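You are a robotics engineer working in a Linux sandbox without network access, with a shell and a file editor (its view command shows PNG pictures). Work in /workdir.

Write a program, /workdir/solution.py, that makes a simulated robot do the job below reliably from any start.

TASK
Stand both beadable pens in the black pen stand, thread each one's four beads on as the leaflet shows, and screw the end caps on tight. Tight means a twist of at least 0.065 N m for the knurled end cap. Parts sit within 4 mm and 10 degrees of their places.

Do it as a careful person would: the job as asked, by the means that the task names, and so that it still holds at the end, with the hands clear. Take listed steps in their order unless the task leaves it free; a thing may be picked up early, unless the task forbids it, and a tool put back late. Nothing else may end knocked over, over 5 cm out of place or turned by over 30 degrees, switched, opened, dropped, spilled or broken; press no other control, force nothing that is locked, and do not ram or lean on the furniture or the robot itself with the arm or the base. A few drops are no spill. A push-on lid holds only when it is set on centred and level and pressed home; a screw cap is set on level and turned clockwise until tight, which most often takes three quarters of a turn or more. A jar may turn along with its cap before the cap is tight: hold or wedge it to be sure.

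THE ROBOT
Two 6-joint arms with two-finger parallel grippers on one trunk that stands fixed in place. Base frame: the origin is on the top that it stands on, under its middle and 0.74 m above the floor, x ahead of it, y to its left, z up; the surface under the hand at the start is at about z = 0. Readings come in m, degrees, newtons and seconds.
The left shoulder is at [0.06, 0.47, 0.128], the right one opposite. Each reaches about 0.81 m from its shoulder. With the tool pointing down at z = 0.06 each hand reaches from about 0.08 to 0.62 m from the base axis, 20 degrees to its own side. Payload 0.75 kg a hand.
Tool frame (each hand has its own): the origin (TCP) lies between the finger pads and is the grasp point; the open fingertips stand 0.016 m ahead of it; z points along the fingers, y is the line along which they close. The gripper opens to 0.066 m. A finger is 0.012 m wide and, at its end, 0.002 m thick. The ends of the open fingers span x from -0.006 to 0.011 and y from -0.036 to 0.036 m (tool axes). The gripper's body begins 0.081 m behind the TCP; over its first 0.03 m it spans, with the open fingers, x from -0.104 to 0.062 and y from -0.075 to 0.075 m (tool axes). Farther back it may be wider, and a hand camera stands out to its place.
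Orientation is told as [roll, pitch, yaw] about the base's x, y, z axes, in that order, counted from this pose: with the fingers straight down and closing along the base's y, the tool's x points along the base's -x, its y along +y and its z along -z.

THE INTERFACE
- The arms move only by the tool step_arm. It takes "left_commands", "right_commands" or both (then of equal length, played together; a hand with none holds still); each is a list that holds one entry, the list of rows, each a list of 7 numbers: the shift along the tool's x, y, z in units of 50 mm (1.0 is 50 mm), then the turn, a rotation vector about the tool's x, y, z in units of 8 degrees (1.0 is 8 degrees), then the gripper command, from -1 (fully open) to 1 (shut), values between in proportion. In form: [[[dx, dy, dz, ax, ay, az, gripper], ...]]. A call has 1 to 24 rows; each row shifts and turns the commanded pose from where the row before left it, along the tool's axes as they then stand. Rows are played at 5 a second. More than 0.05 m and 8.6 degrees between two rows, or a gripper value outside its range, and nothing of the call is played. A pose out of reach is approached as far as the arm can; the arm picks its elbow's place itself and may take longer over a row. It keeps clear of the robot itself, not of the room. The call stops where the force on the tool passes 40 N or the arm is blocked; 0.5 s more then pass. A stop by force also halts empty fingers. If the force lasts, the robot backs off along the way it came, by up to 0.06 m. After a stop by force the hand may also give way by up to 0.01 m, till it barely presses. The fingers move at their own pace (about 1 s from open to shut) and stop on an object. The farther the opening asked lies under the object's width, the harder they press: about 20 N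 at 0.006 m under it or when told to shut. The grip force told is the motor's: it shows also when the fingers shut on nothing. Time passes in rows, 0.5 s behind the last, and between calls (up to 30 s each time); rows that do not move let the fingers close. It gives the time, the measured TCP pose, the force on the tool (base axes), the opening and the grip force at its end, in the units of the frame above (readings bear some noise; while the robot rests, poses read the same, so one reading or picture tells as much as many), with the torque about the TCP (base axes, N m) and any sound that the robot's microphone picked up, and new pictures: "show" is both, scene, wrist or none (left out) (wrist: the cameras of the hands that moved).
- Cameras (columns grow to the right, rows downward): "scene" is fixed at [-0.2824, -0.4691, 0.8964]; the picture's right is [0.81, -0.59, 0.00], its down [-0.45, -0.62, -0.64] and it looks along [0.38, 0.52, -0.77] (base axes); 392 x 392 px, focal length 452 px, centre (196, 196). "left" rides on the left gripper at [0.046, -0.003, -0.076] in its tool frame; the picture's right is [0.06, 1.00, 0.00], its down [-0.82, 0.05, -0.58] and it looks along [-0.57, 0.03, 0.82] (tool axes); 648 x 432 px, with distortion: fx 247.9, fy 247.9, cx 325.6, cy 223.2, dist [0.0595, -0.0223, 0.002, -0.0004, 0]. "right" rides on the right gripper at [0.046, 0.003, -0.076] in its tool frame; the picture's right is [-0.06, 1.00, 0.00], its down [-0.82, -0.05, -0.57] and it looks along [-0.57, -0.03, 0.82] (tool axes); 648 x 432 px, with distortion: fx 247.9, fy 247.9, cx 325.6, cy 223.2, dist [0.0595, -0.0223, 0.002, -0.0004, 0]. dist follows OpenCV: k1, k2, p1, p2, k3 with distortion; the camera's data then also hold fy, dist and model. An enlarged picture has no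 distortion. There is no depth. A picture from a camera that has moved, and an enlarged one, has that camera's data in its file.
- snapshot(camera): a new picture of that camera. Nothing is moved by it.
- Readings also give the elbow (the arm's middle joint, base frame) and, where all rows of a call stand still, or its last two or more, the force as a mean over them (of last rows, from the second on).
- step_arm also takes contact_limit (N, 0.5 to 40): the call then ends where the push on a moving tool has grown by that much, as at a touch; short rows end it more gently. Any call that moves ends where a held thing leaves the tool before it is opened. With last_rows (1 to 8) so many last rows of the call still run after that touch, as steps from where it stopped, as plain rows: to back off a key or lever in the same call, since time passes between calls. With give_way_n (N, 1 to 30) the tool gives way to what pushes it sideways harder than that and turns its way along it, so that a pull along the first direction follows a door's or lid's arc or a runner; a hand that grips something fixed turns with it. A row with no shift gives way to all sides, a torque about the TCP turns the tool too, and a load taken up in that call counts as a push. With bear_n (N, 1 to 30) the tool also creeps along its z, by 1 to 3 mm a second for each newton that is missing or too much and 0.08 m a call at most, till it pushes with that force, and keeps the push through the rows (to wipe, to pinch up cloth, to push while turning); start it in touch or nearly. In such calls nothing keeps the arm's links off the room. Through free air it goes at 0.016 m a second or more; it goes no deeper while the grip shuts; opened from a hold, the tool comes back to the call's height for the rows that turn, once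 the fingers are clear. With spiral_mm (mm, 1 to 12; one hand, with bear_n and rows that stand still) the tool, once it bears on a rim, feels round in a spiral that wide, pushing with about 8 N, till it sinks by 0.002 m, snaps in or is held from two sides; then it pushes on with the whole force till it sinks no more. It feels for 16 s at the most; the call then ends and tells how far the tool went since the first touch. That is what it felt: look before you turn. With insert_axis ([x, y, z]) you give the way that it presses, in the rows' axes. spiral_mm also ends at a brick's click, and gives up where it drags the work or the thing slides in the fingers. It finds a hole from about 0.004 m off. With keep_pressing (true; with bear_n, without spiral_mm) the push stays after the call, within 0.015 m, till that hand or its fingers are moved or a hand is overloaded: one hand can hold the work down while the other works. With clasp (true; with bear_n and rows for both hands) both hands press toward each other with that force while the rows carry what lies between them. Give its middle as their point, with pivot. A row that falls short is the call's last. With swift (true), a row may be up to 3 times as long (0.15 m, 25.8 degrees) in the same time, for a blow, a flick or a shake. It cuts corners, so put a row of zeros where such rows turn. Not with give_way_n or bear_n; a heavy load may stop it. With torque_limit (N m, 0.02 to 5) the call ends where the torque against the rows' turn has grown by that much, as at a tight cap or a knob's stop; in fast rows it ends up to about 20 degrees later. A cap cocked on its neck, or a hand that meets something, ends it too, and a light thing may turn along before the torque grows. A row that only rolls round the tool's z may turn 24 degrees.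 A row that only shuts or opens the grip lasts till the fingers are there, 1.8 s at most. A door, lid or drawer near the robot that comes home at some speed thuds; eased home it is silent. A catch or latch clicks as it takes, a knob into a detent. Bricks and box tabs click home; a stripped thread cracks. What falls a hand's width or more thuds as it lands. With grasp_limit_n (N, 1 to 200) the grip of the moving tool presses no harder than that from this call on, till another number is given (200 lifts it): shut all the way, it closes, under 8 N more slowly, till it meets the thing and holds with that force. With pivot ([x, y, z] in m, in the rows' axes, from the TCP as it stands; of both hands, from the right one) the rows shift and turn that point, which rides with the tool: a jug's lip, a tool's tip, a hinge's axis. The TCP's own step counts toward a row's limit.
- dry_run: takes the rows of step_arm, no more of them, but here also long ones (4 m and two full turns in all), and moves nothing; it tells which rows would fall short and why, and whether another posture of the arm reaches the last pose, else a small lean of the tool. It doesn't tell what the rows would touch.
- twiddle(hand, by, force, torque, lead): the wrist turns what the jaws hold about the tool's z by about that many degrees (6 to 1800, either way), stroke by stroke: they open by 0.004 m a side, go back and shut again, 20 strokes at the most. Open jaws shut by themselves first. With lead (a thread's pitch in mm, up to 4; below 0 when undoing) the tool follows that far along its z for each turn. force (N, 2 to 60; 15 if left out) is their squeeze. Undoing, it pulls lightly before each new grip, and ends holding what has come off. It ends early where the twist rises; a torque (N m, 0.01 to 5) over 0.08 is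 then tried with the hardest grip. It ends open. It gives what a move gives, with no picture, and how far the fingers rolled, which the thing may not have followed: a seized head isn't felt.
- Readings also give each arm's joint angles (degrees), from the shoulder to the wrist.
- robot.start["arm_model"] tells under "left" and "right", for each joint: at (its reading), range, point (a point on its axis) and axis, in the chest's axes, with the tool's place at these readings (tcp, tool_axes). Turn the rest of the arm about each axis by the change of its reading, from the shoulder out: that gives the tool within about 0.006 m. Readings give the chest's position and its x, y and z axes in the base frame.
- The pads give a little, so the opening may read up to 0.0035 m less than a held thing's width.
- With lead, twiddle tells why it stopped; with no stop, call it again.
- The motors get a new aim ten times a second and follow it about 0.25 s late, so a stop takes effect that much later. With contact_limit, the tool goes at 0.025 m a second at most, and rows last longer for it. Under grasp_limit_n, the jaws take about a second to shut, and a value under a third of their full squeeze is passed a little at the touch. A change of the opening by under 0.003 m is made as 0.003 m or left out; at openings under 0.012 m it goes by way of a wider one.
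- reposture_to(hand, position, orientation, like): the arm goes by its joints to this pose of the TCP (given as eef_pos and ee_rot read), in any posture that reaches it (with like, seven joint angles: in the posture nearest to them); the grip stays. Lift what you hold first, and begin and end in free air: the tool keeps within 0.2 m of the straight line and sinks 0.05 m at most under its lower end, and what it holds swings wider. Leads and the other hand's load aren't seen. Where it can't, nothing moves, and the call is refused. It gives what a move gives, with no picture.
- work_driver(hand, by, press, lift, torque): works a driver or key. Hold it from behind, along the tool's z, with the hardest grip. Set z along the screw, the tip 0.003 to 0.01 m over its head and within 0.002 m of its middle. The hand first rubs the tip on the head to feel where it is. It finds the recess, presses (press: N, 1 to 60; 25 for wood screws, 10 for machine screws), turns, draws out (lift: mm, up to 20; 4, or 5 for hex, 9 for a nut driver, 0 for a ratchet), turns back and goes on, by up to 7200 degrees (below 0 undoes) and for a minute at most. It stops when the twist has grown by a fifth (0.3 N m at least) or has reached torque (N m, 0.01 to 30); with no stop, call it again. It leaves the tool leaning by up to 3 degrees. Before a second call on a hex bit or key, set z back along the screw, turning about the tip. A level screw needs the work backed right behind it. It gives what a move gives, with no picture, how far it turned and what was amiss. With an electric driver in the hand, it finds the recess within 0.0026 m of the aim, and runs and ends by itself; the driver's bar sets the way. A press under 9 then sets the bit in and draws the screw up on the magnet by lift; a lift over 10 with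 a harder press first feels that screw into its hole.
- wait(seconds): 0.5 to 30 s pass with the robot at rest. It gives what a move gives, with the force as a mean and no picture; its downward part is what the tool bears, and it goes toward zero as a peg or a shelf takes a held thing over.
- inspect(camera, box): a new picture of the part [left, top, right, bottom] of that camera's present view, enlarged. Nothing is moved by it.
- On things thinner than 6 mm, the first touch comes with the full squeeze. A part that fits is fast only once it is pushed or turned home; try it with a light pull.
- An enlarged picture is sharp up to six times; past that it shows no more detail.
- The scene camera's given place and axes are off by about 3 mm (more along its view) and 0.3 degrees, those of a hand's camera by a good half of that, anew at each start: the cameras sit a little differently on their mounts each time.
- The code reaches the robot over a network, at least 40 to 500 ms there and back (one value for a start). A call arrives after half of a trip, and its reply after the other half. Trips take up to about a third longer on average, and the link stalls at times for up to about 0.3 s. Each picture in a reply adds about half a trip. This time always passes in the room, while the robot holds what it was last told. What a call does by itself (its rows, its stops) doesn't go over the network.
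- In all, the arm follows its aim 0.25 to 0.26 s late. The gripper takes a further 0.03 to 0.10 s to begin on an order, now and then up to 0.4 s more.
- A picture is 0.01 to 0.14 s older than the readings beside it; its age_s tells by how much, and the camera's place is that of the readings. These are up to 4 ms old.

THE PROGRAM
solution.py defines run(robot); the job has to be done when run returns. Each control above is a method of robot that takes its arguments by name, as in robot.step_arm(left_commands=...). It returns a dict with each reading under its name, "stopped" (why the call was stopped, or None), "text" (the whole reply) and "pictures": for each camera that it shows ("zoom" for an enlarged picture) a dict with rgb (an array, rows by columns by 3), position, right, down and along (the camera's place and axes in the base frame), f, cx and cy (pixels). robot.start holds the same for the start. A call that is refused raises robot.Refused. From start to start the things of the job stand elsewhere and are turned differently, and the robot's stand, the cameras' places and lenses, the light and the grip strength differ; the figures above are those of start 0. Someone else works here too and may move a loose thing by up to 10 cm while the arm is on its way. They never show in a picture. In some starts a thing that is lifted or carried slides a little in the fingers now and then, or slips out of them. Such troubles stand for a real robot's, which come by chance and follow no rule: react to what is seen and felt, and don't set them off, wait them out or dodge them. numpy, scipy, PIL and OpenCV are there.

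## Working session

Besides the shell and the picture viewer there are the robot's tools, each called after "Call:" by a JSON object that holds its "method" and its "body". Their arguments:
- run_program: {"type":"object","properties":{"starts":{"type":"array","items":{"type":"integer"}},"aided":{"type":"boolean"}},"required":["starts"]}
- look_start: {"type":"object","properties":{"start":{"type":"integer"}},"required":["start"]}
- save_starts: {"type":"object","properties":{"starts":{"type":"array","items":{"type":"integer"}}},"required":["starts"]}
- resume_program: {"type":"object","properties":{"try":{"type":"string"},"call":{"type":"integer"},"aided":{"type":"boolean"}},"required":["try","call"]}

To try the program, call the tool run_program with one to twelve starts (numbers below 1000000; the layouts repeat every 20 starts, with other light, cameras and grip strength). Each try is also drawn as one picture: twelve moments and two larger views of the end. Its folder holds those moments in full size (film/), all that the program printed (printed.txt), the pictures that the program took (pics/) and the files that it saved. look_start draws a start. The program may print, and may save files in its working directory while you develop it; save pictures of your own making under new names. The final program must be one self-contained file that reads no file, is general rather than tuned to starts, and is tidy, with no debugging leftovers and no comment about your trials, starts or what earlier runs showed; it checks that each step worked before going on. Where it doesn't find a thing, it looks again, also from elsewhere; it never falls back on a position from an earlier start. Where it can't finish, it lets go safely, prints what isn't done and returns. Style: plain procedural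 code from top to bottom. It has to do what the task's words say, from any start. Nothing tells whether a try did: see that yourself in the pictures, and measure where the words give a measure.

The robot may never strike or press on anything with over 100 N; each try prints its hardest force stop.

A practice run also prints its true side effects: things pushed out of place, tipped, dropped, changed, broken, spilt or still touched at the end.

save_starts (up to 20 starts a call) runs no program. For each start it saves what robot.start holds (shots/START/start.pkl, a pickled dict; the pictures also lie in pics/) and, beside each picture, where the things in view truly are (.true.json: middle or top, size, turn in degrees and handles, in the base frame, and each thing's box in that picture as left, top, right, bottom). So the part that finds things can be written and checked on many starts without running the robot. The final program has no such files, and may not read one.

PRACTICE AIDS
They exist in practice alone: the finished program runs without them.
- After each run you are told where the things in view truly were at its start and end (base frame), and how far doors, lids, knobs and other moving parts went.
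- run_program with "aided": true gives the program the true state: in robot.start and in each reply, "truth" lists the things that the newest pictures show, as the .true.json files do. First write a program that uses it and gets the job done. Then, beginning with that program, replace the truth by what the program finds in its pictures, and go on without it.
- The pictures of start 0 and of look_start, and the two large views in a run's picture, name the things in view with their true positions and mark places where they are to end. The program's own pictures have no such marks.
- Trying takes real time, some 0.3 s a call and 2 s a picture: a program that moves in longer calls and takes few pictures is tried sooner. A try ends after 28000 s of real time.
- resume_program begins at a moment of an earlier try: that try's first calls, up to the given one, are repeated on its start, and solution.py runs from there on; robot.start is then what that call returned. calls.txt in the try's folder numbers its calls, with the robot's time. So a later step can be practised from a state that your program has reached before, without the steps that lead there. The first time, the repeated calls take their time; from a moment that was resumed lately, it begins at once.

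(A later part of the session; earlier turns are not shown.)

```bash
cd /workdir/dev; cat src/50_find.py
```

```text
# Finding things. Colours are given as their shares of red, green and blue.

COLOURS = [("red", 0.65, 0.17), ("green", 0.24, 0.5), ("blue", 0.18, 0.27), ("purple", 0.36, 0.2), ("yellow", 0.51, 0.38),
           ("white", 0.34, 0.34), ("white", 0.42, 0.34), ("pink", 0.46, 0.245), ("teal", 0.17, 0.43)]
METALS = {("spacer", "yellow"): "gold", ("spacer", "white"): "silver", ("cap", "yellow"): "cap", ("cap", "white"): "cap"}
FORMS = {"red": "round", "green": "round", "blue": "round", "purple": "round", "yellow": "faceted", "white": "faceted",
         "gold": "spacer", "silver": "spacer", "cap": "cap"}
LEAST_MATCH = {"round": 52, "faceted": 75, "spacer": 52, "cap": 56}
HALF_HEIGHT = {"round": 8 * MM, "faceted": 7 * MM, "spacer": 4 * MM, "cap": 7 * MM}
BARREL, BARREL_TOP, ROD_TIP, PEN_POINT = 18 * MM, 33 * MM, 96 * MM, -40 * MM


def colour_shares(arm, rgb):
    balanced = (rgb + 1.0) / np.median(arm["greys"], 0)
    return balanced / balanced.sum(-1, keepdims=True)


def colour_index(arm, rgb):
    return norm(colour_shares(arm, rgb)[..., None, :] - np.array([[r, g, 1 - r - g] for _, r, g in COLOURS])).argmin(-1)


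def colour_within(view, corners):
    """The name of the most vivid colour that shows on a convex solid; glare and holes are paler."""
    patch = patch_of(view, corners.mean(0))
    inside = np.zeros(patch["seen"].shape, np.uint8)
    blot(patch, inside, corners, 0)
    rgb = patch["rgb"][(inside > 0) & patch["seen"]]
    if len(rgb) < 20:
        return None
    paleness = colour_shares(view["arm"], rgb + 9).min(1)
    return COLOURS[colour_index(view["arm"], rgb[paleness <= np.percentile(paleness, 15)].mean(0))][0]


def on_near_end(view, pose, form, radii):
    """The pixels of circles on the end of a part that faces the camera."""
    height = np.sign((view["camera"][0] - pose[0]) @ pose[1][:, 2]) * HALF_HEIGHT[form] / MM
    return project(view, spread(pose, np.array([ring(radius, height, 16) for radius in radii])))


def name_of(view, form, pose):
    """The name of the part of this form that shows at a pose; None if no such part has that colour."""
    colour = colour_within(view, spread(pose, 0.9 * SHAPES[form][0]["corners"]))
    name = METALS.get((form, colour), colour)
    return name if FORMS.get(name) == form else None


def stack_height(pen):
    return BARREL_TOP + sum(2 * HALF_HEIGHT[part["form"]] for part in pen["stack"])


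def shape_of(thing):
    if thing["form"] != "pen":
        return SHAPES[thing["form"]]
    shape, height = SHAPES["pen"][:2], BARREL_TOP
    for part in thing["stack"]:
        body = lathe([(0.96 * r, h) for r, h in FACETED], (5.2,)) if part["form"] == "faceted" else SHAPES[part["form"]][0]
        shape = shape + [lifted(body, height + HALF_HEIGHT[part["form"]])]
        height += 2 * HALF_HEIGHT[part["form"]]
    if height < ROD_TIP:
        shape = shape + [lathe([(2, height / MM), (2, 95), (1, 96)])]
    return shape + ([] if thing["sunk"] else PEN_FOOT)


def lowest(thing, R):
    """How far the thing, so turned, reaches below its origin."""
    return -min((part["corners"] @ R[2]).min() for part in shape_of(thing))


def settled(world, view, part, pose):
    """The pose moved along the line of sight to where the part rests on what is under it."""
    eye = view["camera"][0]
    point = pose[0]
    for _ in range(2):
        height = floor_under(world, point) + lowest(part, pose[1])
        point = eye + (pose[0] - eye) * (height - eye[2]) / (pose[0][2] - eye[2])
    return point, pose[1]


def roundness(image, seen):
    """How much a picture of the table, in cells of 1 mm, looks like the outline of a part round each cell."""
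    ways, steps = edge_ways(image, 16) * seen, np.arange(-10, 11)
    offsets, support = steps + 1j * steps[:, None], []
    for quarter in range(4):
        radial = np.exp(2j * np.angle(offsets))
        arcs = radial * (np.abs(np.abs(offsets) - 7.5) < 2.5) * np.maximum((radial * 1j ** quarter).real, 0) ** 2
        arcs /= np.abs(arcs).sum()
        support.append(cv2.filter2D(ways.real, -1, arcs.real) + cv2.filter2D(ways.imag, -1, arcs.imag))
    return cv2.GaussianBlur(np.sort(support, 0)[:2].mean(0) * seen, (0, 0), 1)


def past_boxes(view, boxes):
    """The view with these boxes marked as hiding."""
    hidden = view["hidden"].copy()
    for middle, R, half, rounding in boxes:
        corners = spread((middle, R), np.vstack([rectangle(2000, 2000, z) for z in (-1000, 1000)]) * half)
        if ((corners - view["camera"][0]) @ view["camera"][1][:, 2]).max() > 0.05:
            blot(view, hidden, corners, 0.8 * rounding)
    return {**view, "hidden": hidden}


def spots_in(world, view, centre):
    """The places round a centre, on the table or on top of the stand and the blocks, where a part may lie."""
    image, spots = cv2.GaussianBlur(view["rgb"].astype(np.float32), (0, 0), 0.7), []
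    view = past_boxes(view, fixtures(world) + [box for pen in world["pens"] for box in boxes_of(pen)])
    for level, covered in ((0.011, past_boxes(view, floors(world)[3:])), (0.056, view)):
        grid = table_grid(centre, (0.44, 0.44), MM, level)
        pixels = project(view, grid)
        scores = roundness(sample(image, pixels), in_sight(covered, pixels))
        peaks = (scores == cv2.dilate(scores, np.ones((15, 15)))) & (scores > 0.12)
        spots += [(score, spot) for score, spot in zip(scores[peaks], grid[peaks]) if abs(floor_under(world, spot) - level) < 0.02]
    return [spot for _, spot in sorted(spots, key=lambda spot: -spot[0])]


def forms_left(world):
    """The forms of the parts that are not on a pen yet."""
    placed = [part["name"] for pen in world["pens"] for part in pen["stack"] if part["name"] != "cap"]
    return sorted({form for name, form in FORMS.items() if name not in placed})


def axis_odds(form):
    """Parts mostly lie on an end, and never nearly so; caps lie on an end or on their side."""
    usual = (AXES[:, 2] > 0.999) | (AXES[:, 2] < 0.01) & (form == "cap")
    return np.where(usual, 8, -25 * ((AXES[:, 2] > np.cos(rad(20))) | (form == "cap")))


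def weigh(view, point, forms):
    """For each form that has its colour at a point: how well it matches with each axis, and the poses of those."""
    patch, weighed = patch_of(view, point), {}
    for form in forms if patch["seen"].mean() > 0.6 else []:
        scores, poses = match_shape(patch, form, AXES)
        scores += axis_odds(form) - LEAST_MATCH[form]
        if name_of(view, form, poses[scores.argmax()]):
            weighed[form] = scores, poses
    return weighed


def survey(robot, world, centre, lean):
    """Looks at the table round a centre, from the side that lean points to, and notes the parts that are new.
    Gives the view of the whole, or None."""
    arm = employ(robot, world, nearer_arm(world, centre))
    if not go_and_face(robot, world, arm, centre, 0.32, lambda way, q: 4 * norm(way - unit(Z + lean))):
        return None
    whole = look(robot, arm, centre, 0.16)
    follow_board(world, whole, centre, 0.16)
    for spot in spots_in(world, whole, centre)[:12]:
        if all(norm(part["pose"][0] - spot) > 13 * MM for part in world["parts"]):
            view = look(robot, arm, spot, 0.02)
            weighed = weigh(view, spot, forms_left(world))
            found = [(scores.max(), form, poses[scores.argmax()]) for form, (scores, poses) in weighed.items()]
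            score, form, pose = max(found, key=lambda option: option[0], default=(-99, None, None))
            note("spot", spot, form and name_of(view, form, pose), score)
            if score > -8:
                part = {"name": name_of(view, form, pose), "form": form, "sure": False, "failures": [], "places": []}
                world["parts"].append({**part, "pose": settled(world, view, part, pose)})
    return whole


def shows_hole(view, pose, form):
    middle, round_it = np.median(sample(view["rgb"], on_near_end(view, pose, form, (1.2, 4.6))), (1, 2))
    return middle < 0.55 * round_it


def examine(robot, world, part):
    """Looks at a part from near by, from as many sides as it takes to be sure of its name and its axis. Spacers and
    caps look alike, and of a cap an end has to show."""
    arm = employ(robot, world, nearer_arm(world, part["pose"][0]))
    totals, ways, mouth, misses = {}, [], np.zeros(3), 0

    def dislike(way, q):
        return 4 * (1 - abs(way @ part["pose"][1][:, 2])) + sum(3 * max(1 - norm(way - other) / 0.6, 0) for other in ways)

    while len(ways) < 6 and misses < 2 and go_and_face(robot, world, arm, part["pose"][0], 0.16, dislike):
        view = look(robot, arm, part["pose"][0], 0.02)
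        ways.append(unit(view["camera"][0] - part["pose"][0]))
        weighed = weigh(view, part["pose"][0], [part["form"]] if part["places"] else forms_left(world))
        note("examine", part["name"], part["pose"], {n: s.max() for n, (s, p) in weighed.items()})
        if all(scores.max() < 0 for scores, _ in weighed.values()):
            misses += 1
            continue
        totals = {form: scores + (totals[form] - axis_odds(form) if form in totals else 0) for form, (scores, _) in weighed.items()}
        form = max(totals, key=lambda form: totals[form].max())
        best = totals[form].argmax()
        point, R = fit([view], SHAPES[form], weighed[form][1][best], [2 * MM] * 3 + [0.03] * 3, 0.8 * MM)[0]
        name = name_of(view, form, (point, R))
        if not name:
            continue
        R = R if best else turn_between(R[:, 2], Z) @ R
        if abs(ways[-1] @ R[:, 2]) > 0.22:
            mouth += ways[-1] * (1 if shows_hole(view, (point, R), form) else -1)
        part.update(name=name, form=form, pose=(point, R @ DOWN if form == "cap" and mouth @ R[:, 2] > 0 else R))
        rivals = [totals[other] for other in totals if other != form] + [totals[form][np.abs(AXES @ AXES[best]) < np.cos(rad(30))]]
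        wanted = min((6 - len(ways)) / 3, 1)
        plain = form in ("round", "faceted") or len(ways) > 1 and (form == "spacer" or abs(mouth @ R[:, 2]) > 0.2 + 0.25 * wanted)
        if plain and totals[form][best] - max(rival.max() for rival in rivals) > 10 * wanted:
            part["sure"] = True
            follow_board(world, look(robot, arm), point)
            note("examined", part["name"], part["pose"], mouth @ R[:, 2])
            return
    forget(world, part)


def forget(world, part):
    world["parts"] = [other for other in world["parts"] if other is not part]


def search_points(world, near):
    """Places to survey, and from which side: first round a point, then all over the table, then from other sides."""
    grid = [np.array([x, y, 0]) for x in (0.05, 0.2, 0.35) for y in np.arange(-0.45, 0.46, 0.18)]
    grid += [np.array([0.5, y, 0]) for y in (-0.45, -0.3, 0.3, 0.45)]
    points = [near * [1, 1, 0]] + sorted(grid, key=lambda point: norm(point - near))
    leans = [-0.35 * X, 0.35 * Y, -0.35 * Y, 0.3 * X]
    return ([(point, leans[k % 3]) for k, point in enumerate(points[:7])] + [(point, leans[k % 3 + 1]) for k, point in enumerate(points)] +
            [(point, leans[(k + 1) % 3]) for k, point in enumerate(points[7:])])


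def locate(robot, world, name, near):
    """The loose part of that name that is nearest to a point, after as much looking as it takes; or None."""
    for place in [None, *search_points(world, near)]:
        if place:
            survey(robot, world, *place)
        alike = [part for part in world["parts"] if (part["form"] == "round") == (FORMS[name] == "round")]
        alike = [part for part in alike if part["name"] == name or part["form"] != "round"]
        for part in sorted(alike, key=lambda part: (part["name"] != name, norm(part["pose"][0] - near))):
            if not part["sure"]:
                examine(robot, world, part)
            if part["sure"] and part["name"] == name:
                return part
    return None


def sight_part(view, part, pose, least=0.9):
    """The part's exact pose near an expected one; None if it isn't there. In the fingers it may have turned, but it
    stays between them, and other colours show through its hole. A cap's mirroring side tells little about its axis."""
    axis, is_cap, held = pose[1][:, 2], part["form"] == "cap", part is view["arm"]["load"]
    axes = AXES[AXES[:, 2] > np.cos(rad(25 if held else 1))] @ turn_between(Z, axis).T
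    scores, poses = match_shape(patch_of(view, pose[0]), part["form"], axes, view["tool"][1][:, 1] * held)
    guess = poses[(scores - (0.8 if is_cap else 0.1) * angle_between(axes, axis)).argmax()]
    found, share, _ = fit([view], shape_of(part), guess, [2 * MM] * 3 + [rad(3.5 if held and not is_cap else 1)] * 3, 0.8 * MM)
    note("sight", part["name"], pose, found, scores.max(), share, name_of(view, part["form"], found))
    there = scores.max() / LEAST_MATCH[part["form"]] + share > least
    return found if there and (held or name_of(view, part["form"], found) == part["name"]) else None


def pen_points(pose, low=0.0, high=ROD_TIP):
    return spread(pose, np.outer([low, high], Z))


def sight_pen(views, pen, pose, lean):
    """The pen's exact pose near an expected one that may lean wrong by so many degrees, with the share of its edges
    that was found."""
    leans = [turn(rad([a, b, 0])) for a in range(-12, 13, 3) for b in range(-12, 13, 3) if np.hypot(a, b) <= lean]
    guesses = [holding(Z * BARREL, spread(pose, Z * BARREL), pose[1] @ R) for R in leans]
    found = seek(views, shape_of(pen), guesses, (7, 7, 2) if pen["sunk"] else (5, 5, 5), [1.5 * MM] * 3 + [rad(1.5 + lean / 6)] * 3)
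    note("pen", pen["name"], len(views), shape_of(pen), *found, pose)
    return found


def sight_stand(world, views, guess):
    """Sets the stand's pose if it shows near a guess; tells whether it does."""
    guesses = [compose(guess, level_pose(0, 0, 0, rad(yaw))) for yaw in np.arange(-4.5, 5, 1.5)]
    pose, share = seek(views, STAND, guesses, (7, 7, 0), [2 * MM, 2 * MM, MM, 0.003, 0.003, 0.02])
    note("stand", 0, share, pose)
    if share > 0.45:
        world["stand"] = level_pose(*pose[0][:2], 0, turn_of(pose[1])[2])
        for pen in world["pens"]:
            if pen["seated"]:
                pen["pose"] = seat_of(world, pen)
    return share > 0.45


def find_stand(world, views, centre, extent):
    guess, score = find_rectangle(views, (0.056, 0.14), 0.048, centre, extent, rad(np.arange(-60, 61, 3)))
    return score > 0.4 and sight_stand(world, views, guess)


def seat_of(world, pen):
    return compose(world["stand"], (np.array([0, pen["hole"], 0.048]), np.eye(3)))


def refind_stand(robot, world, arm):
    """Looks for the stand anew, from three sides."""
    centre, views = world["stand"][0] if world["stand"] else workplace(world), []
    for lean in (-0.3 * X, 0.3 * Y, -0.3 * Y):
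        if go_and_face(robot, world, arm, centre + Z * 0.15, 0.22, lambda way, q: 4 * norm(way - unit(Z + lean))):
            views.append(past_load(look(robot, arm)))
    return bool(views) and find_stand(world, views, centre, (0.3, 0.3))


def holes(world):
    """The poses of a pen that stands in one of the holes."""
    blocks = [compose(board, level_pose(0.058, 0, 0.05, 0)) for board in world["boards"].values()]
    return blocks + [seat_of(world, pen) for pen in world["pens"]]


def pen_views(robot, world, arm, middle, radius, count):
    """Slanting views of all that is within a radius of a point, each from another side."""
    views = []

    def dislike(way, q):
        return 4 * way[2] + sum(3 * max(1 - norm(way - unit(view["camera"][0] - middle)) / 0.9, 0) for view in views)

    while len(views) < count and go_and_face(robot, world, arm, middle, 0.12 + radius, dislike):
        views.append(past_load(look(robot, arm, middle, radius)))
    return views


def colour_mask(view, name):
    """1 where the view shows patches of that colour."""
    index = colour_index(view["arm"], cv2.GaussianBlur(view["rgb"].astype(np.float32), (0, 0), 1))
    mask = np.array([colour == name for colour, _, _ in COLOURS])[index] & (view["hidden"] == 0)
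    return cv2.morphologyEx(mask.astype(np.uint8), cv2.MORPH_OPEN, np.ones((3, 3)))


def pen_guesses(world, views, pen, point):
    """The poses that a pen near a point may have, going by where the views show its colour: in a hole, or either way
    along that streak. Each comes with whether it is in a hole."""
    cells = (np.mgrid[-22:23, -22:23, :35].reshape(3, -1).T * 3 * MM + point * [1, 1, 0]).reshape(45, -1, 3)
    masks = [cv2.dilate(colour_mask(view, pen["name"]), np.ones((5, 5))) for view in views]
    votes = sum(sample(mask, project(view, cells)) for view, mask in zip(views, masks))
    counts = [np.sum(votes >= least) for least in (3, 2)]
    if not views or counts[1] < 40:
        return []
    cells = cells[votes >= (3 if counts[0] >= 40 else 2)]
    cells = cells[norm(cells - np.median(cells, 0)) < 0.05]
    middle = cells.mean(0)
    axis = np.linalg.svd(cells - middle, full_matrices=False)[2][0]
    guesses = [(hole, True) for hole in holes(world) if norm(spread(hole, Z * BARREL) - middle) < 0.02]
    for way in [axis, -axis] + [Z] * bool(middle[2] > 0.05):
        top = np.percentile((cells - middle) @ way, 99)
        guesses.append(((middle + way * (top - BARREL_TOP), turn_between(Z, way)), False))
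    return guesses


def examine_pen(robot, world, arm, pen, point):
    """Looks for the pen round a point, from three sides, and sets its pose; tells whether it is there."""
    hole = min(holes(world), key=lambda hole: norm((hole[0] - point)[:2]))
    pen["pose"] = hole if norm((hole[0] - point)[:2]) < 0.035 else level_pose(*point[:2], floor_under(world, point), 0)
    views = pen_views(robot, world, employ(robot, world, arm), spread(pen["pose"], Z * 0.035), 0.1, 3)
    pen.update(pose=None, seated=False, sure=False)
    for guess, sunk in pen_guesses(world, views, pen, point):
        pen["sunk"] = sunk
        pose, share = sight_pen(views, pen, guess, 0 if sunk else 12)
        if share > 0.55 and not sunk:
            pose, share = max((fit(views, shape_of(pen), compose(pose, level_pose(0, 0, 0, roll)), [MM] * 3 + [0.05] * 3, 1.2 * MM)[:2]
                               for roll in rad(np.arange(0, 90, 10))), key=lambda option: option[1])
        note("found pen", pen["name"], guess, pose, share, sunk)
        if share > 0.55:
            pen.update(pose=pose, sure=True, seated=sunk and norm(pose[0] - seat_of(world, pen)[0]) < 0.01)
            body = stacked(boxes_of(pen))
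            world["parts"] = [part for part in world["parts"] if gaps(np.r_[part["pose"][0], 0][None], body).min() > 0]
            break
    return pen["sure"]


def pen_spots(world, view, pen):
    """The places on the table where a view shows patches that have the pen's colour and about its size."""
    mask = colour_mask(past_boxes(view, fixtures(world)), pen["name"])
    _, _, sizes, middles = cv2.connectedComponentsWithStats(cv2.morphologyEx(mask, cv2.MORPH_CLOSE, np.ones((11, 11))))
    eye, R = view["camera"]
    rays = np.c_[(middles[1:] - view["centre"]) / view["f"], np.ones(len(middles) - 1)] @ R.T
    spots = eye + rays * (0.02 - eye[2]) / np.minimum(rays[:, 2:], -0.1)
    areas = sizes[1:, 4] * (norm(spots - eye) / view["f"] / MM) ** 2
    return [spots[k] for k in np.argsort(-areas) if 90 < areas[k] < 1600][:2]


def locate_pen(robot, world, pen, near):
    """The pen, after as much looking as it takes; or None."""
    if pen["sure"] or (pen["pose"] is not None and examine_pen(robot, world, nearer_arm(world, near), pen, pen["pose"][0])):
        return pen
    for place in search_points(world, near):
        view = survey(robot, world, *place)
        for spot in pen_spots(world, view, pen) if view else []:
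            if examine_pen(robot, world, nearer_arm(world, spot), pen, spot):
                return pen
    return None
```

```bash
cd /workdir/dev; cat src/60_handle.py src/70_mount.py
```

```text
# Taking things and setting them down. The fingers always close level and, where they can, across the thing's axis.
# A held thing's lean is the tool's pitch at which its axis would stand upright.

HOLDS = {"round": (3, 0, 10), "faceted": (3, 0, 11), "spacer": (3, 0, 14), "cap": (3, 0, 11), "pen": (3, 0, 8)}
WIDTHS = {"round": (0.012, 0.0183), "faceted": (0.011, 0.0185), "spacer": (0.004, 0.0154), "cap": (0.01, 0.015), "pen": (0.008, 0.0125)}
SQUEEZE = 15
PITCHES = np.arange(-50, 41, 10)
YAWS = np.arange(0, 360, 15)


def middle_of(thing, pose):
    return spread(pose, Z * BARREL * (thing["form"] == "pen"))


def right_way_up(thing, in_hand):
    """Beads go on either way up, so their axis is taken to point toward the wrist."""
    flip = thing["form"] not in ("cap", "pen") and in_hand[1][:, 2] @ [-0.2, 0, 1] > 0
    return in_hand[0], in_hand[1] @ DOWN if flip else in_hand[1]


def lean_and_skew(in_hand):
    axis = in_hand[1][:, 2]
    return deg(np.arctan2(axis[0], -axis[2])), deg(np.arcsin(min(abs(axis[1]), 1)))


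def tilt_cost(thing, tilt):
    """How much work is left with a thing that is set down at this tilt."""
    if thing["form"] == "pen":
        return abs(tilt - 90) / 5
    return min(tilt if thing["form"] == "cap" else min(tilt, 180 - tilt), 60 + abs(tilt - 90)) / 20


def approach(thing, pose):
    """The poses by which the tool comes to a thing; to a standing pen it comes from above its rod."""
    back = shifted(pose, pose[1][:, 2] * -0.035)
    stands = thing["form"] == "pen" and thing["pose"] is not None and thing["pose"][1][2, 2] > 0.9
    return [shifted(back, Z * 0.065)] * bool(stands) + [back, shifted(pose, pose[1][:, 2] * -0.012), pose]


def setbacks(thing, arm, R):
    """How often this arm, turned about like this, has failed with the thing."""
    return sum(name == arm["name"] and norm(turn_of(R @ other.T)) < rad(22) for name, other in thing["failures"])


def fitting_in(world, arm, thing, pose, boxes):
    """How awkward it is to open and shut the fingers round a thing, with the pose and the opening that it takes.
    A finger that catches one of a board's pins would drag the board along."""
    best = np.inf, pose, None
    for extra, opening in ((0, 0.032), (0.6, 0.025)):
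        balls = np.unique(np.vstack([hand_balls(width) for width in (opening, 0.022, WIDTHS[thing["form"]][1])]), axis=0)
        for higher in (0, 1.5, 3.5):
            at = shifted(pose, Z * higher * MM)
            cost = extra + higher / 4 + 4 * max(1 - gaps(moved_balls(at, balls), stacked(pins(world))).min() / 0.005, 0) ** 2
            if cost < best[0]:
                cost += trouble(arm, [shifted(at, Z * 0.04), *approach(thing, at)], balls, boxes)
                best = min(best, (cost, at, opening), key=lambda option: option[0])
    return best


def choose_grasp(world, thing, pen):
    """The easiest way to take a thing and get on with it: how awkward it is, and the arm, the tool's pose and the opening."""
    form, axis, options = thing["form"], thing["pose"][1][:, 2], []
    for arm in world["arms"]:
        for yaw in YAWS + deg(np.arctan2(axis[1], axis[0])):
            for pitch in PITCHES:
                pose = holding(np.multiply(HOLDS[form], MM), middle_of(thing, thing["pose"]), tool_turn(yaw, pitch))
                in_hand = right_way_up(thing, compose(inverse(pose), thing["pose"]))
                lean, skew = lean_and_skew(in_hand)
                if form == "pen" and (skew > 18 or 12 < lean < 38 or abs(lean) > 120):
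                    continue
                left = np.cos(rad(skew)) * np.cos(rad(lean - np.clip(lean, -45, 40)))
                detour = 4 + (0 if form == "pen" else tilt_cost(thing, deg(np.arccos(left))))
                cost = strain(arm, joints_for(arm, pose)) + (pitch / 45) ** 2 + min(skew, 30) / 20 + 0.2 * arm["parked"]
                cost += setbacks(thing, arm, pose[1]) + 4 * (18 < skew < 72 and form != "round")
                options.append((cost + (0 if can_mount(thing, in_hand) else detour), cost, detour, arm, pose, in_hand))
    best, boxes, onward = (np.inf, None), obstacles(world, thing), {}
    for least, cost, detour, arm, pose, in_hand in sorted(options, key=lambda option: option[0]):
        if least >= best[0]:
            break
        key = arm["name"], *np.round(in_hand[1][:, 0 if form == "pen" else 2:].ravel() * 20)
        if key not in onward:
            onward[key] = choose_mounting(world, arm, thing, in_hand, pen)[0]
        cost += min(onward[key], detour)
        if cost < best[0]:
            awkward, pose, opening = fitting_in(world, arm, thing, pose, boxes)
            best = min(best, (cost + awkward, (arm, pose, opening)), key=lambda option: option[0])
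    return best


def sight_thing(robot, arm, thing, pose):
    """The exact pose of a pen or part near an expected one, from where the hand is; None if it isn't there."""
    if thing["form"] != "pen":
        return sight_part(look(robot, arm, pose[0], 0.02), thing, pose)
    held = thing is arm["load"]
    view = look(robot, arm, pen_points(pose, PEN_POINT, 0.05 if held else ROD_TIP), 0.016)
    found, share = sight_pen([view], thing, pose, 12 if held else 0)
    return found if share > 0.5 else None


def holds(arm):
    return arm["load"] is not None and 3 * MM < arm["width"] < 22 * MM


def sight_load(robot, arm):
    """Sets how the load lies in the fingers; tells whether it was seen there. One picture tells little about depth
    and about small turns of a part, so these count by half."""
    load, tool = arm["load"], tool_pose(arm)
    found = sight_thing(robot, arm, load, compose(tool, load["in_hand"])) if holds(arm) else None
    if found:
        point, R = right_way_up(load, compose(inverse(tool), found))
        ray, before = unit(middle_of(load, (point, R)) - arm["camera"][0]), load["in_hand"][1][:, 2]
        if load["form"] != "pen" and angle_between(R[:, 2], before) < 10:
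            R = turn_between(R[:, 2], unit(R[:, 2] + before)) @ R
        load["in_hand"] = point - 0.5 * ray * ((point - load["in_hand"][0]) @ ray), R
        note("load", load["name"], load["in_hand"], arm["width"])
    return found is not None


def lifts_alone(robot, world, arm, point):
    """Lifts what the fingers hold at a point a little, and tells whether the board stayed down. If it didn't, as when
    one of its pins is caught, the hand goes down again."""
    if gaps(np.r_[point, 9 * MM][None], stacked(pins(world))).min() > 6 * MM:
        return True
    start, before = tool_pose(arm), follow_board(world, look(robot, arm), point)
    slide(robot, arm, shifted(start, Z * 0.016))
    boards = dict(world["boards"])
    after = follow_board(world, look(robot, arm), point)
    note("lift", before, after)
    if before is None or after is not None and after[2] < before[2] + 6 * MM:
        return True
    world["boards"] = boards
    slide(robot, arm, start)
    return False


def pick(robot, world, thing, arm, pose, opening):
    """Takes a thing with the tool at a pose, and lifts it; tells whether it did."""
    employ(robot, world, arm)
    set_opening(robot, arm, opening)
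    found = not travel(robot, world, arm, approach(thing, pose)[0]) and sight_thing(robot, arm, thing, thing["pose"])
    if not found:
        return False
    shift = middle_of(thing, found) - middle_of(thing, thing["pose"])
    shift[2] = np.clip(shift[2], -0.5 * MM, 3 * MM)
    *_, near, pose = approach(thing, shifted(pose, shift))
    thing["pose"], hold = found, np.multiply(HOLDS[thing["form"]], MM)
    stopped = move_through(robot, arm, approach(thing, pose)[1:-1])
    if not stopped:
        trim(robot, arm, hold, spread(near, hold), 2 * MM, 3 * MM)
        error = trim(robot, arm, hold, spread(pose, hold), 1.2 * MM, 1.2 * MM)
        stopped = norm(error) > 3.5 * MM
    if not stopped:
        set_opening(robot, arm, 0.0, grasp_limit_n=SQUEEZE)
    note("closed", thing["name"], stopped, arm["width"], compose(inverse(tool_pose(arm)), found))
    (point, R), (narrowest, widest) = compose(inverse(tool_pose(arm)), found), WIDTHS[thing["form"]]
    if stopped or not narrowest < arm["width"] < widest or not lifts_alone(robot, world, arm, found[0]):
        withdraw(robot, arm, thing, opening)
        return False
    if lean_and_skew((point, R))[1] < 30 and thing["form"] != "round":
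        R = turn_between(R[:, 2], unit(R[:, 2] * [1, 0, 1])) @ R
    point = point - Y * middle_of(thing, (point, R))[1]
    thing.update(in_hand=right_way_up(thing, (point, R)), pose=None, sunk=False)
    arm["load"] = thing
    rise(robot, arm, pose[0][2] + (0.06 if thing["form"] == "pen" else 0.04))
    sight_load(robot, arm)
    return True


def rise(robot, arm, height):
    """Lifts the tool straight up to a height."""
    pose = tool_pose(arm)
    return slide(robot, arm, shifted(pose, Z * max(height - pose[0][2], 0)))


def move_through(robot, arm, poses):
    for pose in poses:
        stopped = slide(robot, arm, pose)
        if stopped:
            return stopped
    return None


def withdraw(robot, arm, thing, opening):
    """Opens the fingers and draws them back the way they came."""
    arm["load"] = None
    set_opening(robot, arm, opening)
    move_through(robot, arm, approach(thing, tool_pose(arm))[-3::-1])


def free_spots(world, arm, pen):
    """Level, free places by the boards that this arm and the one by the pen both reach, with how poor each is, best first."""
    spots = table_grid(workplace(world), (0.32, 0.68), 0.02, 0).reshape(-1, 3)
    spots[:, 2] = floor_under(world, spots)
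    size = 70 if arm["load"]["form"] == "pen" else 18
    level = np.all([floor_under(world, spots + step) == spots[:, 2] for step in ring(size, 0, 12)], 0) & (spots[:, 2] < 0.02)
    boxes, balls = obstacles(world), np.c_[spots + Z * 0.01, 0 * spots[:, 0]]
    room = gaps(balls, boxes)[:, 1 + len(world["boards"]):].min(1) - size * MM
    costs = np.where(level & (room > 0.005), 1.5 * np.maximum(1 - room / 0.04, 0) + 0.4 * (spots[:, 2] == 0), np.inf)
    costs += 20 * np.maximum(0.1 - gaps(balls, stacked(fixtures(world))).min(1), 0) + 2 * norm(spots - tool_pose(arm)[0])
    for hand in (arm, nearer_arm(world, seat_of(world, pen)[0])):
        costs += (np.maximum(np.abs(norm((spots - hand["base"][0])[:, :2]) - 0.39) - 0.11, 0) / 0.06) ** 2
    chosen = []
    for k in np.argsort(costs):
        if len(chosen) < 8 and costs[k] < np.inf and all(norm(spots[k] - spot) > 0.05 for _, spot in chosen):
            chosen.append((costs[k] + 2 * sum(norm(spots[k] - other) < 0.04 for other in arm["load"]["places"]), spots[k]))
    return chosen


def placing_on(world, arm, spot, pen):
    """The best way to put the load on a spot: how awkward it is, the tool's pose and the opening."""
    thing, options = arm["load"], []
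    in_hand, outward = thing["in_hand"], unit((spot - nearer_arm(world, seat_of(world, pen)[0])["base"][0]) * [1, 1, 0])
    for R in (tool_turn(yaw, pitch) for yaw in YAWS for pitch in [*PITCHES, np.clip(lean_and_skew(in_hand)[0], -50, 40)]):
        turned = R @ in_hand[1]
        cost = tilt_cost(thing, angle_between(turned[:, 2], Z)) + 2 * abs(turned[:, 2] @ outward) + 0.5 * (1 + R[2, 2])
        target = (spot + Z * (lowest(thing, turned) + 0.8 * MM)) - (middle_of(thing, (0, turned)) * [1, 1, 0])
        options.append((cost, holding(in_hand[0], target, R)))
    best, boxes = (np.inf, None, None), obstacles(world)
    for cost, pose in sorted(options, key=lambda option: option[0]):
        if cost < best[0] and cost + strain(arm, joints_for(arm, pose)) < best[0]:
            awkward, pose, opening = fitting_in(world, arm, thing, pose, boxes)
            best = min(best, (cost + awkward, pose, opening), key=lambda option: option[0])
    return best


def set_down(robot, world, arm, pen):
    """Puts the load on a free spot, where and as it is easiest to take next time; tells whether it did."""
    thing, options = arm["load"], []
    for poor, spot in free_spots(world, arm, pen):
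        awkward, pose, opening = placing_on(world, arm, spot, pen)
        if pose:
            onward = choose_grasp(world, {**thing, "pose": compose(pose, thing["in_hand"])}, pen)[0]
            options.append((poor + awkward + min(onward, 20), pose, opening))
    for cost, pose, opening in sorted(options, key=lambda option: option[0])[:3]:
        note("set down", thing["name"], (cost, (pose, opening)))
        if holds(arm) and not travel(robot, world, arm, shifted(pose, Z * 0.03)) and holds(arm):
            hold = thing["in_hand"][0]
            slide(robot, arm, shifted(pose, Z * 0.01))
            trim(robot, arm, hold, spread(pose, hold), 3 * MM, 1.2 * MM)
            thing["pose"] = compose(tool_pose(arm), thing["in_hand"])
            thing["places"].append(thing["pose"][0])
            withdraw(robot, arm, thing, opening)
            return True
    return False


# Putting the pens into the stand, and the beads and caps onto the pens

ROD_VIEWS = np.array([[-30, -30, 33], [-30, 30, 33], [0, 0, 33]]) * MM


def can_mount(thing, in_hand):
    lean, skew = lean_and_skew(in_hand)
    return abs(lean) < 55 if thing["form"] == "pen" else -16 < lean < 51 and skew < 12


def over_rod(pen, point, R, offset):
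    """The tool's pose that has a point of it at an offset from the rod's tip, counted in the tool's level axes."""
    return holding(point, spread(pen["pose"], Z * ROD_TIP) + offset @ [unit(np.cross(Z, R[:, 1])), R[:, 1], Z], R)


def release_height(part, pen):
    """How high on the pen the part's middle is when the fingers leave it."""
    if part["form"] == "cap":
        return ROD_TIP + MM
    return max(stack_height(pen) + HALF_HEIGHT[part["form"]] + 3 * MM, ROD_TIP - 0.014)


def choose_mounting(world, arm, thing, in_hand, pen):
    """How awkward it is to put a thing, so held, in its place, and the tool's rotation for that."""
    if not can_mount(thing, in_hand):
        return np.inf, None
    lean = lean_and_skew(in_hand)[0]
    R = tool_turn(0, lean)
    R = turn_between(R @ in_hand[1][:, 2], Z) @ R
    boxes, balls, options = obstacles(world, pen), hand_balls(0.03), []
    if thing["form"] == "pen":
        seat = seat_of(world, pen)
        for quarter in range(4):
            pose = compose((seat[0], seat[1] @ turn(Z * quarter * np.pi / 2)), inverse(in_hand))
            options.append([shifted(pose, Z * height) for height in (0.1, 0.05, 0)])
    else:
        for yaw in YAWS:
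            offsets = [*ROD_VIEWS, Z * (release_height(thing, pen) - ROD_TIP)]
            options.append([over_rod(pen, in_hand[0], turn(Z * rad(yaw)) @ R, offset) for offset in offsets])
    best = np.inf, None
    for poses in options:
        q = joints_for(arm, poses[-1])
        cost = (lean / 45) ** 2 + 0.2 * (q[5] ** 2 + q[3] ** 2) + 5 * norm((poses[-1][0] - arm["base"][0])[:2]) ** 2 - 0.6
        cost = max(cost, 0) + 0.5 * setbacks(thing, arm, poses[0][1])
        if cost + strain(arm, q) < best[0]:
            best = min(best, (cost + trouble(arm, poses, balls, boxes), poses[0][1]), key=lambda option: option[0])
    return best


def lower(robot, arm, point, R, targets):
    """Takes a point of the tool exactly over the first target, and then down through the others, for as long as
    nothing holds it up. Tells whether it got to the last."""
    if slide(robot, arm, holding(point, targets[0] + Z * 4 * MM, R)):
        return False
    for number, target in enumerate(targets):
        error = trim(robot, arm, point, target, 2.5 * MM if number else 0.7 * MM, 1.6 * MM)
        note("lower", error, None, arm["width"], arm["reply"][arm["name"] + "_force"])
        if norm(error) > 3.2 * MM or not holds(arm):
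            return False
    return True


def insert_pen(robot, world, arm, pen, R):
    """Stands the held pen in its hole; tells whether it sits there."""
    point = spread(pen["in_hand"], Z * PEN_POINT)
    if travel(robot, world, arm, holding(point, seat_of(world, pen)[0] + Z * 0.025, R)) or not sight_load(robot, arm):
        return False
    view = past_load(look(robot, arm, spread(world["stand"], STAND[0]["corners"]), 0.01))
    if not sight_stand(world, [view], world["stand"]):
        refind_stand(robot, world, arm)
        return False
    seat, point = seat_of(world, pen), spread(pen["in_hand"], Z * PEN_POINT)
    R = min((seat[1] @ turn(Z * k * np.pi / 2) @ pen["in_hand"][1].T for k in range(4)), key=lambda other: norm(turn_of(other @ R.T)))
    if lower(robot, arm, point, R, [seat[0] + Z * depth * MM for depth in (4, -7, -13, -19)]):
        slide(robot, arm, holding(point, seat[0] - Z * 0.033, R), 0.008)
    held = compose(tool_pose(arm), pen["in_hand"])
    if not holds(arm) or held[0][2] > seat[0][2] + 0.032:
        rise(robot, arm, tool_pose(arm)[0][2] + 0.02)
        return False
    pen["pose"] = held
    set_opening(robot, arm, 0.017)
    take_readings(arm, robot.wait(seconds=0.5))
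    withdraw(robot, arm, pen, 0.032)
    return examine_pen(robot, world, arm, pen, seat[0]) and pen["seated"]


def on_pen(robot, world, arm, part, pen):
    """Whether the part shows on top of the pen's stack, from where the hand is or else from the side."""
    pose = spread(pen["pose"], Z * (stack_height(pen) + HALF_HEIGHT[part["form"]])), pen["pose"][1]
    if sight_part(look(robot, arm, pose[0], 0.02), part, pose, 1.3):
        return True
    return any(sight_part(view, part, pose, 1.3) for view in pen_views(robot, world, arm, pose[0], 0.05, 3))


def thread_part(robot, world, arm, pen, R):
    """Takes the held bead or cap down over the pen's rod and lets it go; tells whether it did."""
    part, views = arm["load"], []
    for offset in ROD_VIEWS:
        goal = over_rod(pen, part["in_hand"][0], R, offset)
        if (slide(robot, arm, goal) if views else travel(robot, world, arm, goal)) or not holds(arm):
            return False
        views.append(past_load(look(robot, arm, pen_points(pen["pose"], stack_height(pen) - 0.015), 0.016)))
    pose, share = sight_pen(views, pen, pen["pose"], 0)
    if share < 0.33:
        refind_stand(robot, world, arm)
        return False
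    pen["pose"] = pose
    if not sight_load(robot, arm) or angle_between(R @ part["in_hand"][1][:, 2], Z) > 7:
        return False
    half, last = HALF_HEIGHT[part["form"]], release_height(part, pen)
    mouth = spread(part["in_hand"], -Z * half)
    heights = [ROD_TIP + depth * MM for depth in (3.5, -3.5, -11) if ROD_TIP + depth * MM > last - half + 2 * MM] + [last - half]
    threaded = lower(robot, arm, mouth, R, [spread(pose, Z * height) for height in heights])
    if threaded:
        set_opening(robot, arm, 0.03)
    rise(robot, arm, spread(pose, Z * ROD_TIP)[2] + 0.037)
    return threaded
```

```bash
cd /workdir/dev; cat src/75_screw.py src/80_run.py harness.py; cat brief.py ed.py resume.py
```

```text
# Screwing the caps tight. The fingers come from above and the wrist alone rolls. Twists are counted beyond the
# wrist's own friction.

CAP_HOLD = Z * 13 * MM
STROKES = 9


def roll(robot, arm, degrees):
    """Rolls the wrist clockwise; gives the twist that it then bears, or None if it was stopped."""
    steps = np.linspace(0, rad(degrees), int(abs(degrees) / 13) + 2)[1:]
    stopped = play(robot, arm, [arm["aim"] + np.eye(6)[5] * step for step in steps])
    return None if stopped else arm["reply"][arm["name"] + "_moment"][2]


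def stroke_over(world, arm, pen, point):
    """The postures of the longest roll that the arm can make with its fingers round a point."""
    q, boxes, runs = joints_for(arm, holding(CAP_HOLD, point, DOWN)), obstacles(world, pen), [[]]
    for angle in range(-156, 145, 12):
        rolled = np.r_[q[:5], rad(angle)]
        if strain(arm, rolled) < np.inf and clearance(arm, rolled, hand_balls(0.03), boxes) > 5 * MM:
            runs[-1].append(rolled)
        else:
            runs.append([])
    return max(runs, key=len)


def turn_cap(robot, arm, point, first, last, friction):
    """Turns the cap at a point, in strokes between two angles of the wrist, till the twist has risen well over the
    0.065 N m that are asked for; tells whether it has. Single readings are too rough for that."""
    twists = [0.0] * 5
    for _ in range(STROKES):
        set_opening(robot, arm, 0.024)
        roll(robot, arm, first - deg(arm["aim"][5]))
        if norm(trim(robot, arm, CAP_HOLD, point, MM, 1.3 * MM)) > 3.5 * MM:
            return False
        set_opening(robot, arm, 0.0, grasp_limit_n=200)
        note("grip cap", arm["width"], point - spread(tool_pose(arm), CAP_HOLD))
        while 11 * MM < arm["width"] < 14 * MM and deg(arm["aim"][5]) < last:
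            twist = roll(robot, arm, 8 if max(twists[-1], np.mean(twists[-3:]) + 0.01) > 0.05 else 24)
            note("twist", deg(arm["q"][5]), twist, friction)
            if twist is None:
                break
            twists.append(twist - friction)
            if np.mean(twists[-2:]) > 0.125 or np.mean(twists[-5:]) > 0.085:
                return True
        if not 11 * MM < arm["width"] < 14 * MM:
            return False
    return False


def tighten(robot, world, pen):
    """Screws down the cap that is on the pen and takes the hand off it; tells whether it is tight."""
    cap = pen["stack"][-1]
    for _ in range(4):
        pose = spread(pen["pose"], Z * (stack_height(pen) - HALF_HEIGHT["cap"] + MM)), pen["pose"][1]
        strokes = [(arm, stroke_over(world, arm, pen, pose[0])) for arm in world["arms"]]
        arm, stroke = max(strokes, key=lambda option: len(option[1]) - 5 * option[0]["parked"])
        if len(stroke) < 6:
            return False
        set_opening(robot, employ(robot, world, arm), 0.03)
        if travel(robot, world, arm, shifted(pose_at(arm, stroke[len(stroke) // 2]), Z * 0.035)):
            continue
        found = sight_thing(robot, arm, cap, pose)
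        if not found:
            refind_stand(robot, world, arm)
            continue
        ray = found[0] - compose(tool_pose(arm), arm["camera"])[0]
        point = found[0] + 0.5 * ray * (pose[0] - found[0])[2] / ray[2]
        first, last = deg(stroke[0][5]), deg(stroke[-1][5])
        twists = [roll(robot, arm, 4) for _ in range(8)]
        if None in twists:
            continue
        roll(robot, arm, first - deg(arm["aim"][5]))
        slide(robot, arm, holding(CAP_HOLD, point + Z * 6 * MM, tool_pose(arm)[1]))
        tight = turn_cap(robot, arm, point, first, last, np.mean(twists))
        set_opening(robot, arm, 0.03)
        rise(robot, arm, point[2] + 0.05)
        if tight:
            return True
    return False


# The job, in the leaflet's order

PENS = [("pink", 0.04), ("teal", -0.04)]
STEPS = [("blue", "teal"), ("purple", "pink"), ("yellow", "teal"), ("gold", "pink"), ("silver", "teal"), ("white", "pink"),
         ("green", "teal"), ("red", "pink"), ("cap", "teal"), ("cap", "pink")]
ATTEMPTS = 12


def mount(robot, world, name, pen):
    """Finds the pen or part of that name and puts it in its place, with whatever that takes; tells whether it did."""
    near = seat_of(world, pen)[0]
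    for _ in range(ATTEMPTS):
        thing = locate_pen(robot, world, pen, near) if name == pen["name"] else locate(robot, world, name, near)
        if not thing or thing.get("seated"):
            return bool(thing)
        near, thing["sure"] = thing["pose"][0], False
        cost, choice = choose_grasp(world, thing, pen)
        note("grasp", thing["name"], cost, choice and (choice[0]["name"], *choice[1:]))
        if not choice:
            continue
        arm, pose, opening = choice
        if not pick(robot, world, thing, arm, pose, opening):
            thing["failures"].append((arm["name"], pose[1]))
            continue
        for _ in range(4):
            R = choose_mounting(world, arm, thing, thing["in_hand"], pen)[1] if holds(arm) else None
            note("mount", name, arm["name"], R, holds(arm))
            if R is None or (insert_pen if thing is pen else thread_part)(robot, world, arm, pen, R):
                break
            thing["failures"].append((arm["name"], R))
        if holds(arm) and not set_down(robot, world, arm, pen) and holds(arm):
            return False
        near = tool_pose(arm)[0] if thing["pose"] is None else thing["pose"][0]
        if arm["load"]:
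            note("lost", name, near)
            forget(world, thing)
            arm["load"] = None
            set_opening(robot, arm, 0.03)
            take_readings(arm, robot.wait(seconds=1))
            if thing is not pen and norm((near - pen["pose"][0])[:2]) < 0.06 and on_pen(robot, world, arm, thing, pen):
                pen["stack"].append(thing)
                return True
    return False


def note_pens(world, views):
    """Notes a pen in each board's block; the one that shows the more pink is the pink one."""
    def pinkness(hole):
        colours = [colour_within(view, spread(hole, np.vstack([ring(4, 10, 8), ring(4, 26, 8)]))) for view in views]
        return colours.count("pink") - colours.count("teal")

    for (name, hole), pose in zip(PENS, sorted(holes(world), key=pinkness, reverse=True)):
        world["pens"].append({"name": name, "form": "pen", "pose": pose, "hole": hole, "stack": [], "sunk": True,
                              "seated": False, "sure": True, "failures": [], "places": []})


def do_job(robot, world):
    """Gives what is not done, or None."""
    views = calibrate(robot, world)
    if not views:
        return "the boards or the leaflet were not found, so nothing was done"
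    note_pens(world, views)
    if not find_stand(world, views, workplace(world), (0.2, 0.2)) and not refind_stand(robot, world, world["arms"][1]):
        return "the pen stand was not found, so nothing was done"
    for board in list(world["boards"].values())[::-1]:
        survey(robot, world, board[0], -0.35 * X)
    pens, loose = {pen["name"]: pen for pen in world["pens"]}, []
    for name, colour in [(name, name) for name in pens] + STEPS:
        note("step", name, colour)
        if not mount(robot, world, name, pens[colour]):
            return f"the job stopped at the step '{name}' for the {colour} pen"
        if name == "cap" and not tighten(robot, world, pens[colour]):
            loose.append(colour)
    return f"the cap of the {' and '.join(loose)} pen is not tight" if loose else None


def run(robot):
    world = {"arms": [new_arm(robot, name) for name in ("left", "right")], "boards": {}, "stand": None, "leaflet": None,
             "pens": [], "parts": [], "sightings": []}
    note("world", world)
    try:
        for arm in world["arms"]:
            fix_aim(robot, arm)
            drive(robot, arm, [raised(arm, arm["q"], 0.32)])
        undone = do_job(robot, world)
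    except robot.Refused as refusal:
        undone = f"the robot refused a call ({refusal}), and the job stopped there"
    for arm in world["arms"]:
        if holds(arm):
            set_down(robot, world, arm, world["pens"][0])
        park(robot, world, arm)
    print(f"Not done: {undone}." if undone else "Both pens are beaded and their caps are tight.")


# ---- development harness ----
import pickle as _pickle, time as _time, copy as _copy
_LOG = []
_W = {}
def _strip(r):
    r = dict(r)
    if 'pictures' in r: r['pictures'] = {k: {a: b for a, b in c.items() if a != 'rgb'} | {'sum': int(c['rgb'][::7, ::7].sum())} for k, c in r['pictures'].items()}
    return r
class _Logged:
    def __init__(s, robot): s._r = robot; s.start = robot.start; s.Refused = robot.Refused; s.last = robot.start; s.truth = {}; _LOG.append(('start', {}, _strip(robot.start), 0.0))
    def __getattr__(s, name):
        def call(**kw):
            r = getattr(s._r, name)(**kw); s.last = r
            _LOG.append((name, kw, _strip(r), _time.process_time())); return r
        return call
def _snapshot():
    w = dict(_W['world'], sightings=[])
    return _pickle.dumps(w)
def note(*a):
    if a[0] == 'world': _W['world'] = a[1]; return
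    if a[0] in ('step', 'mount', 'lost'): _LOG.append(('state', _snapshot(), None, _time.process_time()))
    _LOG.append(('note', _copy.deepcopy(a), None, _time.process_time()))
_run = run
def run(robot):
    np.set_printoptions(precision=2, suppress=True, linewidth=200)
    cv2.setNumThreads(1)
    try: _run(_Logged(robot))
    finally:
        if _W: _LOG.append(('state', _snapshot(), None, _time.process_time()))
        _pickle.dump(_LOG, open('log.pkl', 'wb'))
"""brief.py RUN...: one line per step, letters for the events"""
from logs import *
import sys
for run in sys.argv[1:]:
    L=load(run); out=[]; 
    for i,e in enumerate(L):
        if e[0]=='note':
            n=e[1]; k=n[0]
            if k=='step': out.append(' %s@%d:'%(n[1][:3],i))
            elif not out: continue
            elif k=='grasp': out.append('G' if n[3] else 'g')
            elif k=='closed': out.append('x' if n[2] else 'c%d'%(n[3]*1000) if not .0105<n[3]<.0178 else '')
            elif k=='mount': out.append('M' if n[3] is not None else '')
            elif k=='set down': out.append('S')
            elif k=='lift': out.append('^' if n[1] is not None and n[2] is not None and n[2][2]<n[1][2]+.006 else '?' if n[1] is None else '!')
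            elif k=='board' and n[5]!=1: out.append('v')
            elif k=='way' and (n[1]>.004): out.append('w')
            elif k=='grip cap': out.append('t')
        elif e[2] and e[2].get('stopped'): out.append('[%s]'%('slip' if 'left the tool' in e[2]['stopped'] else e[2]['stopped'][-60:]))
    print(run,'cpu %.0f'%L[-1][3],''.join(out))
def sub(f,a,b,n=1):
    s=open('/workdir/dev/src/'+f).read(); assert s.count(a)>=1,(f,a); assert n!=1 or s.count(a)==1,(f,a,s.count(a)); open('/workdir/dev/src/'+f,'w').write(s.replace(a,b))
def cut(f,name,new=''):
    """replace a whole top-level function"""
    import re
    s=open('/workdir/dev/src/'+f).read(); m=re.search(r'^def %s\(.*?(?=^\S|\Z)'%name,s[:],re.S|re.M)
    start=m.start(); m2=re.compile(r'\n\n\n(?=\S)|\n*\Z').search(s,start)
    s=s[:start]+new.strip('\n')+s[m2.start():] if new else s[:start-3]+s[m2.start():]
    open('/workdir/dev/src/'+f,'w').write(s)
"""resume.py RUN INDEX EXP: builds a solution.py that goes on after log entry INDEX (from the last snapshot, arms brought up to date) with EXP's resumed(robot, world, last_note)"""
from lib import *
import sys, base64, zlib, glob, re
run_,index,exp=sys.argv[1],int(sys.argv[2]),sys.argv[3]
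L=load(run_)
k=max(i for i,e in enumerate(L) if e[0]=='state' and i<=index)
world=pickle.loads(L[k][1])
for e in L[k:index+1]:
    if e[2] and 'left_eef_pos' in e[2]:
        for arm in world['arms']:
            rows=e[1].get(arm['name']+'_commands')
            if rows:
                take_readings(arm,e[2]); pose=pose_at(arm['drawn'],arm['aim'])
                for r in rows[0]: pose=compose(pose,(np.array(r[:3])*0.05,turn(rad(8*np.array(r[3:6])))))
                arm['aim']=arm['q'] if e[2]['stopped'] else joints_for(arm['drawn'],pose); arm['grip']=r[6]
total=sum(1 for l in open('/workdir/runs/'+run_+'/calls.txt') if re.match(r'\d+ ',l))
calls=total-sum(1 for e in L[index+1:] if e[2])
start=dict(L[0][2]); start.pop('truth',None)
blob=base64.b64encode(zlib.compress(pickle.dumps((pickle.dumps(world),start,L[k+1][1])))).decode()
src=''.join(open(f).read() for f in sorted(glob.glob('src/*.py')))
src+='\n\n'+open(exp).read()+'''

def run(robot):
    import base64, zlib, pickle
    state, start, last = pickle.loads(zlib.decompress(base64.b64decode("%s")))
    for c in start["pictures"].values(): c["rgb"] = np.zeros((432, 648, 3), np.uint8)
    robot.start = start
    _LOG[0] = ("start", {}, _strip(start), 0.0)
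    world = pickle.loads(state)
    note("world", world)
    note("step", "resumed")
    resumed(robot, world, last)
'''%blob+open('harness.py').read()
open('../solution.py','w').write(src)
print('resume try',run_,'call',calls,L[k+1][1][:3],[e[2]['clock'] for e in L[:index+1] if e[2] and 'clock' in e[2]][-1])
```

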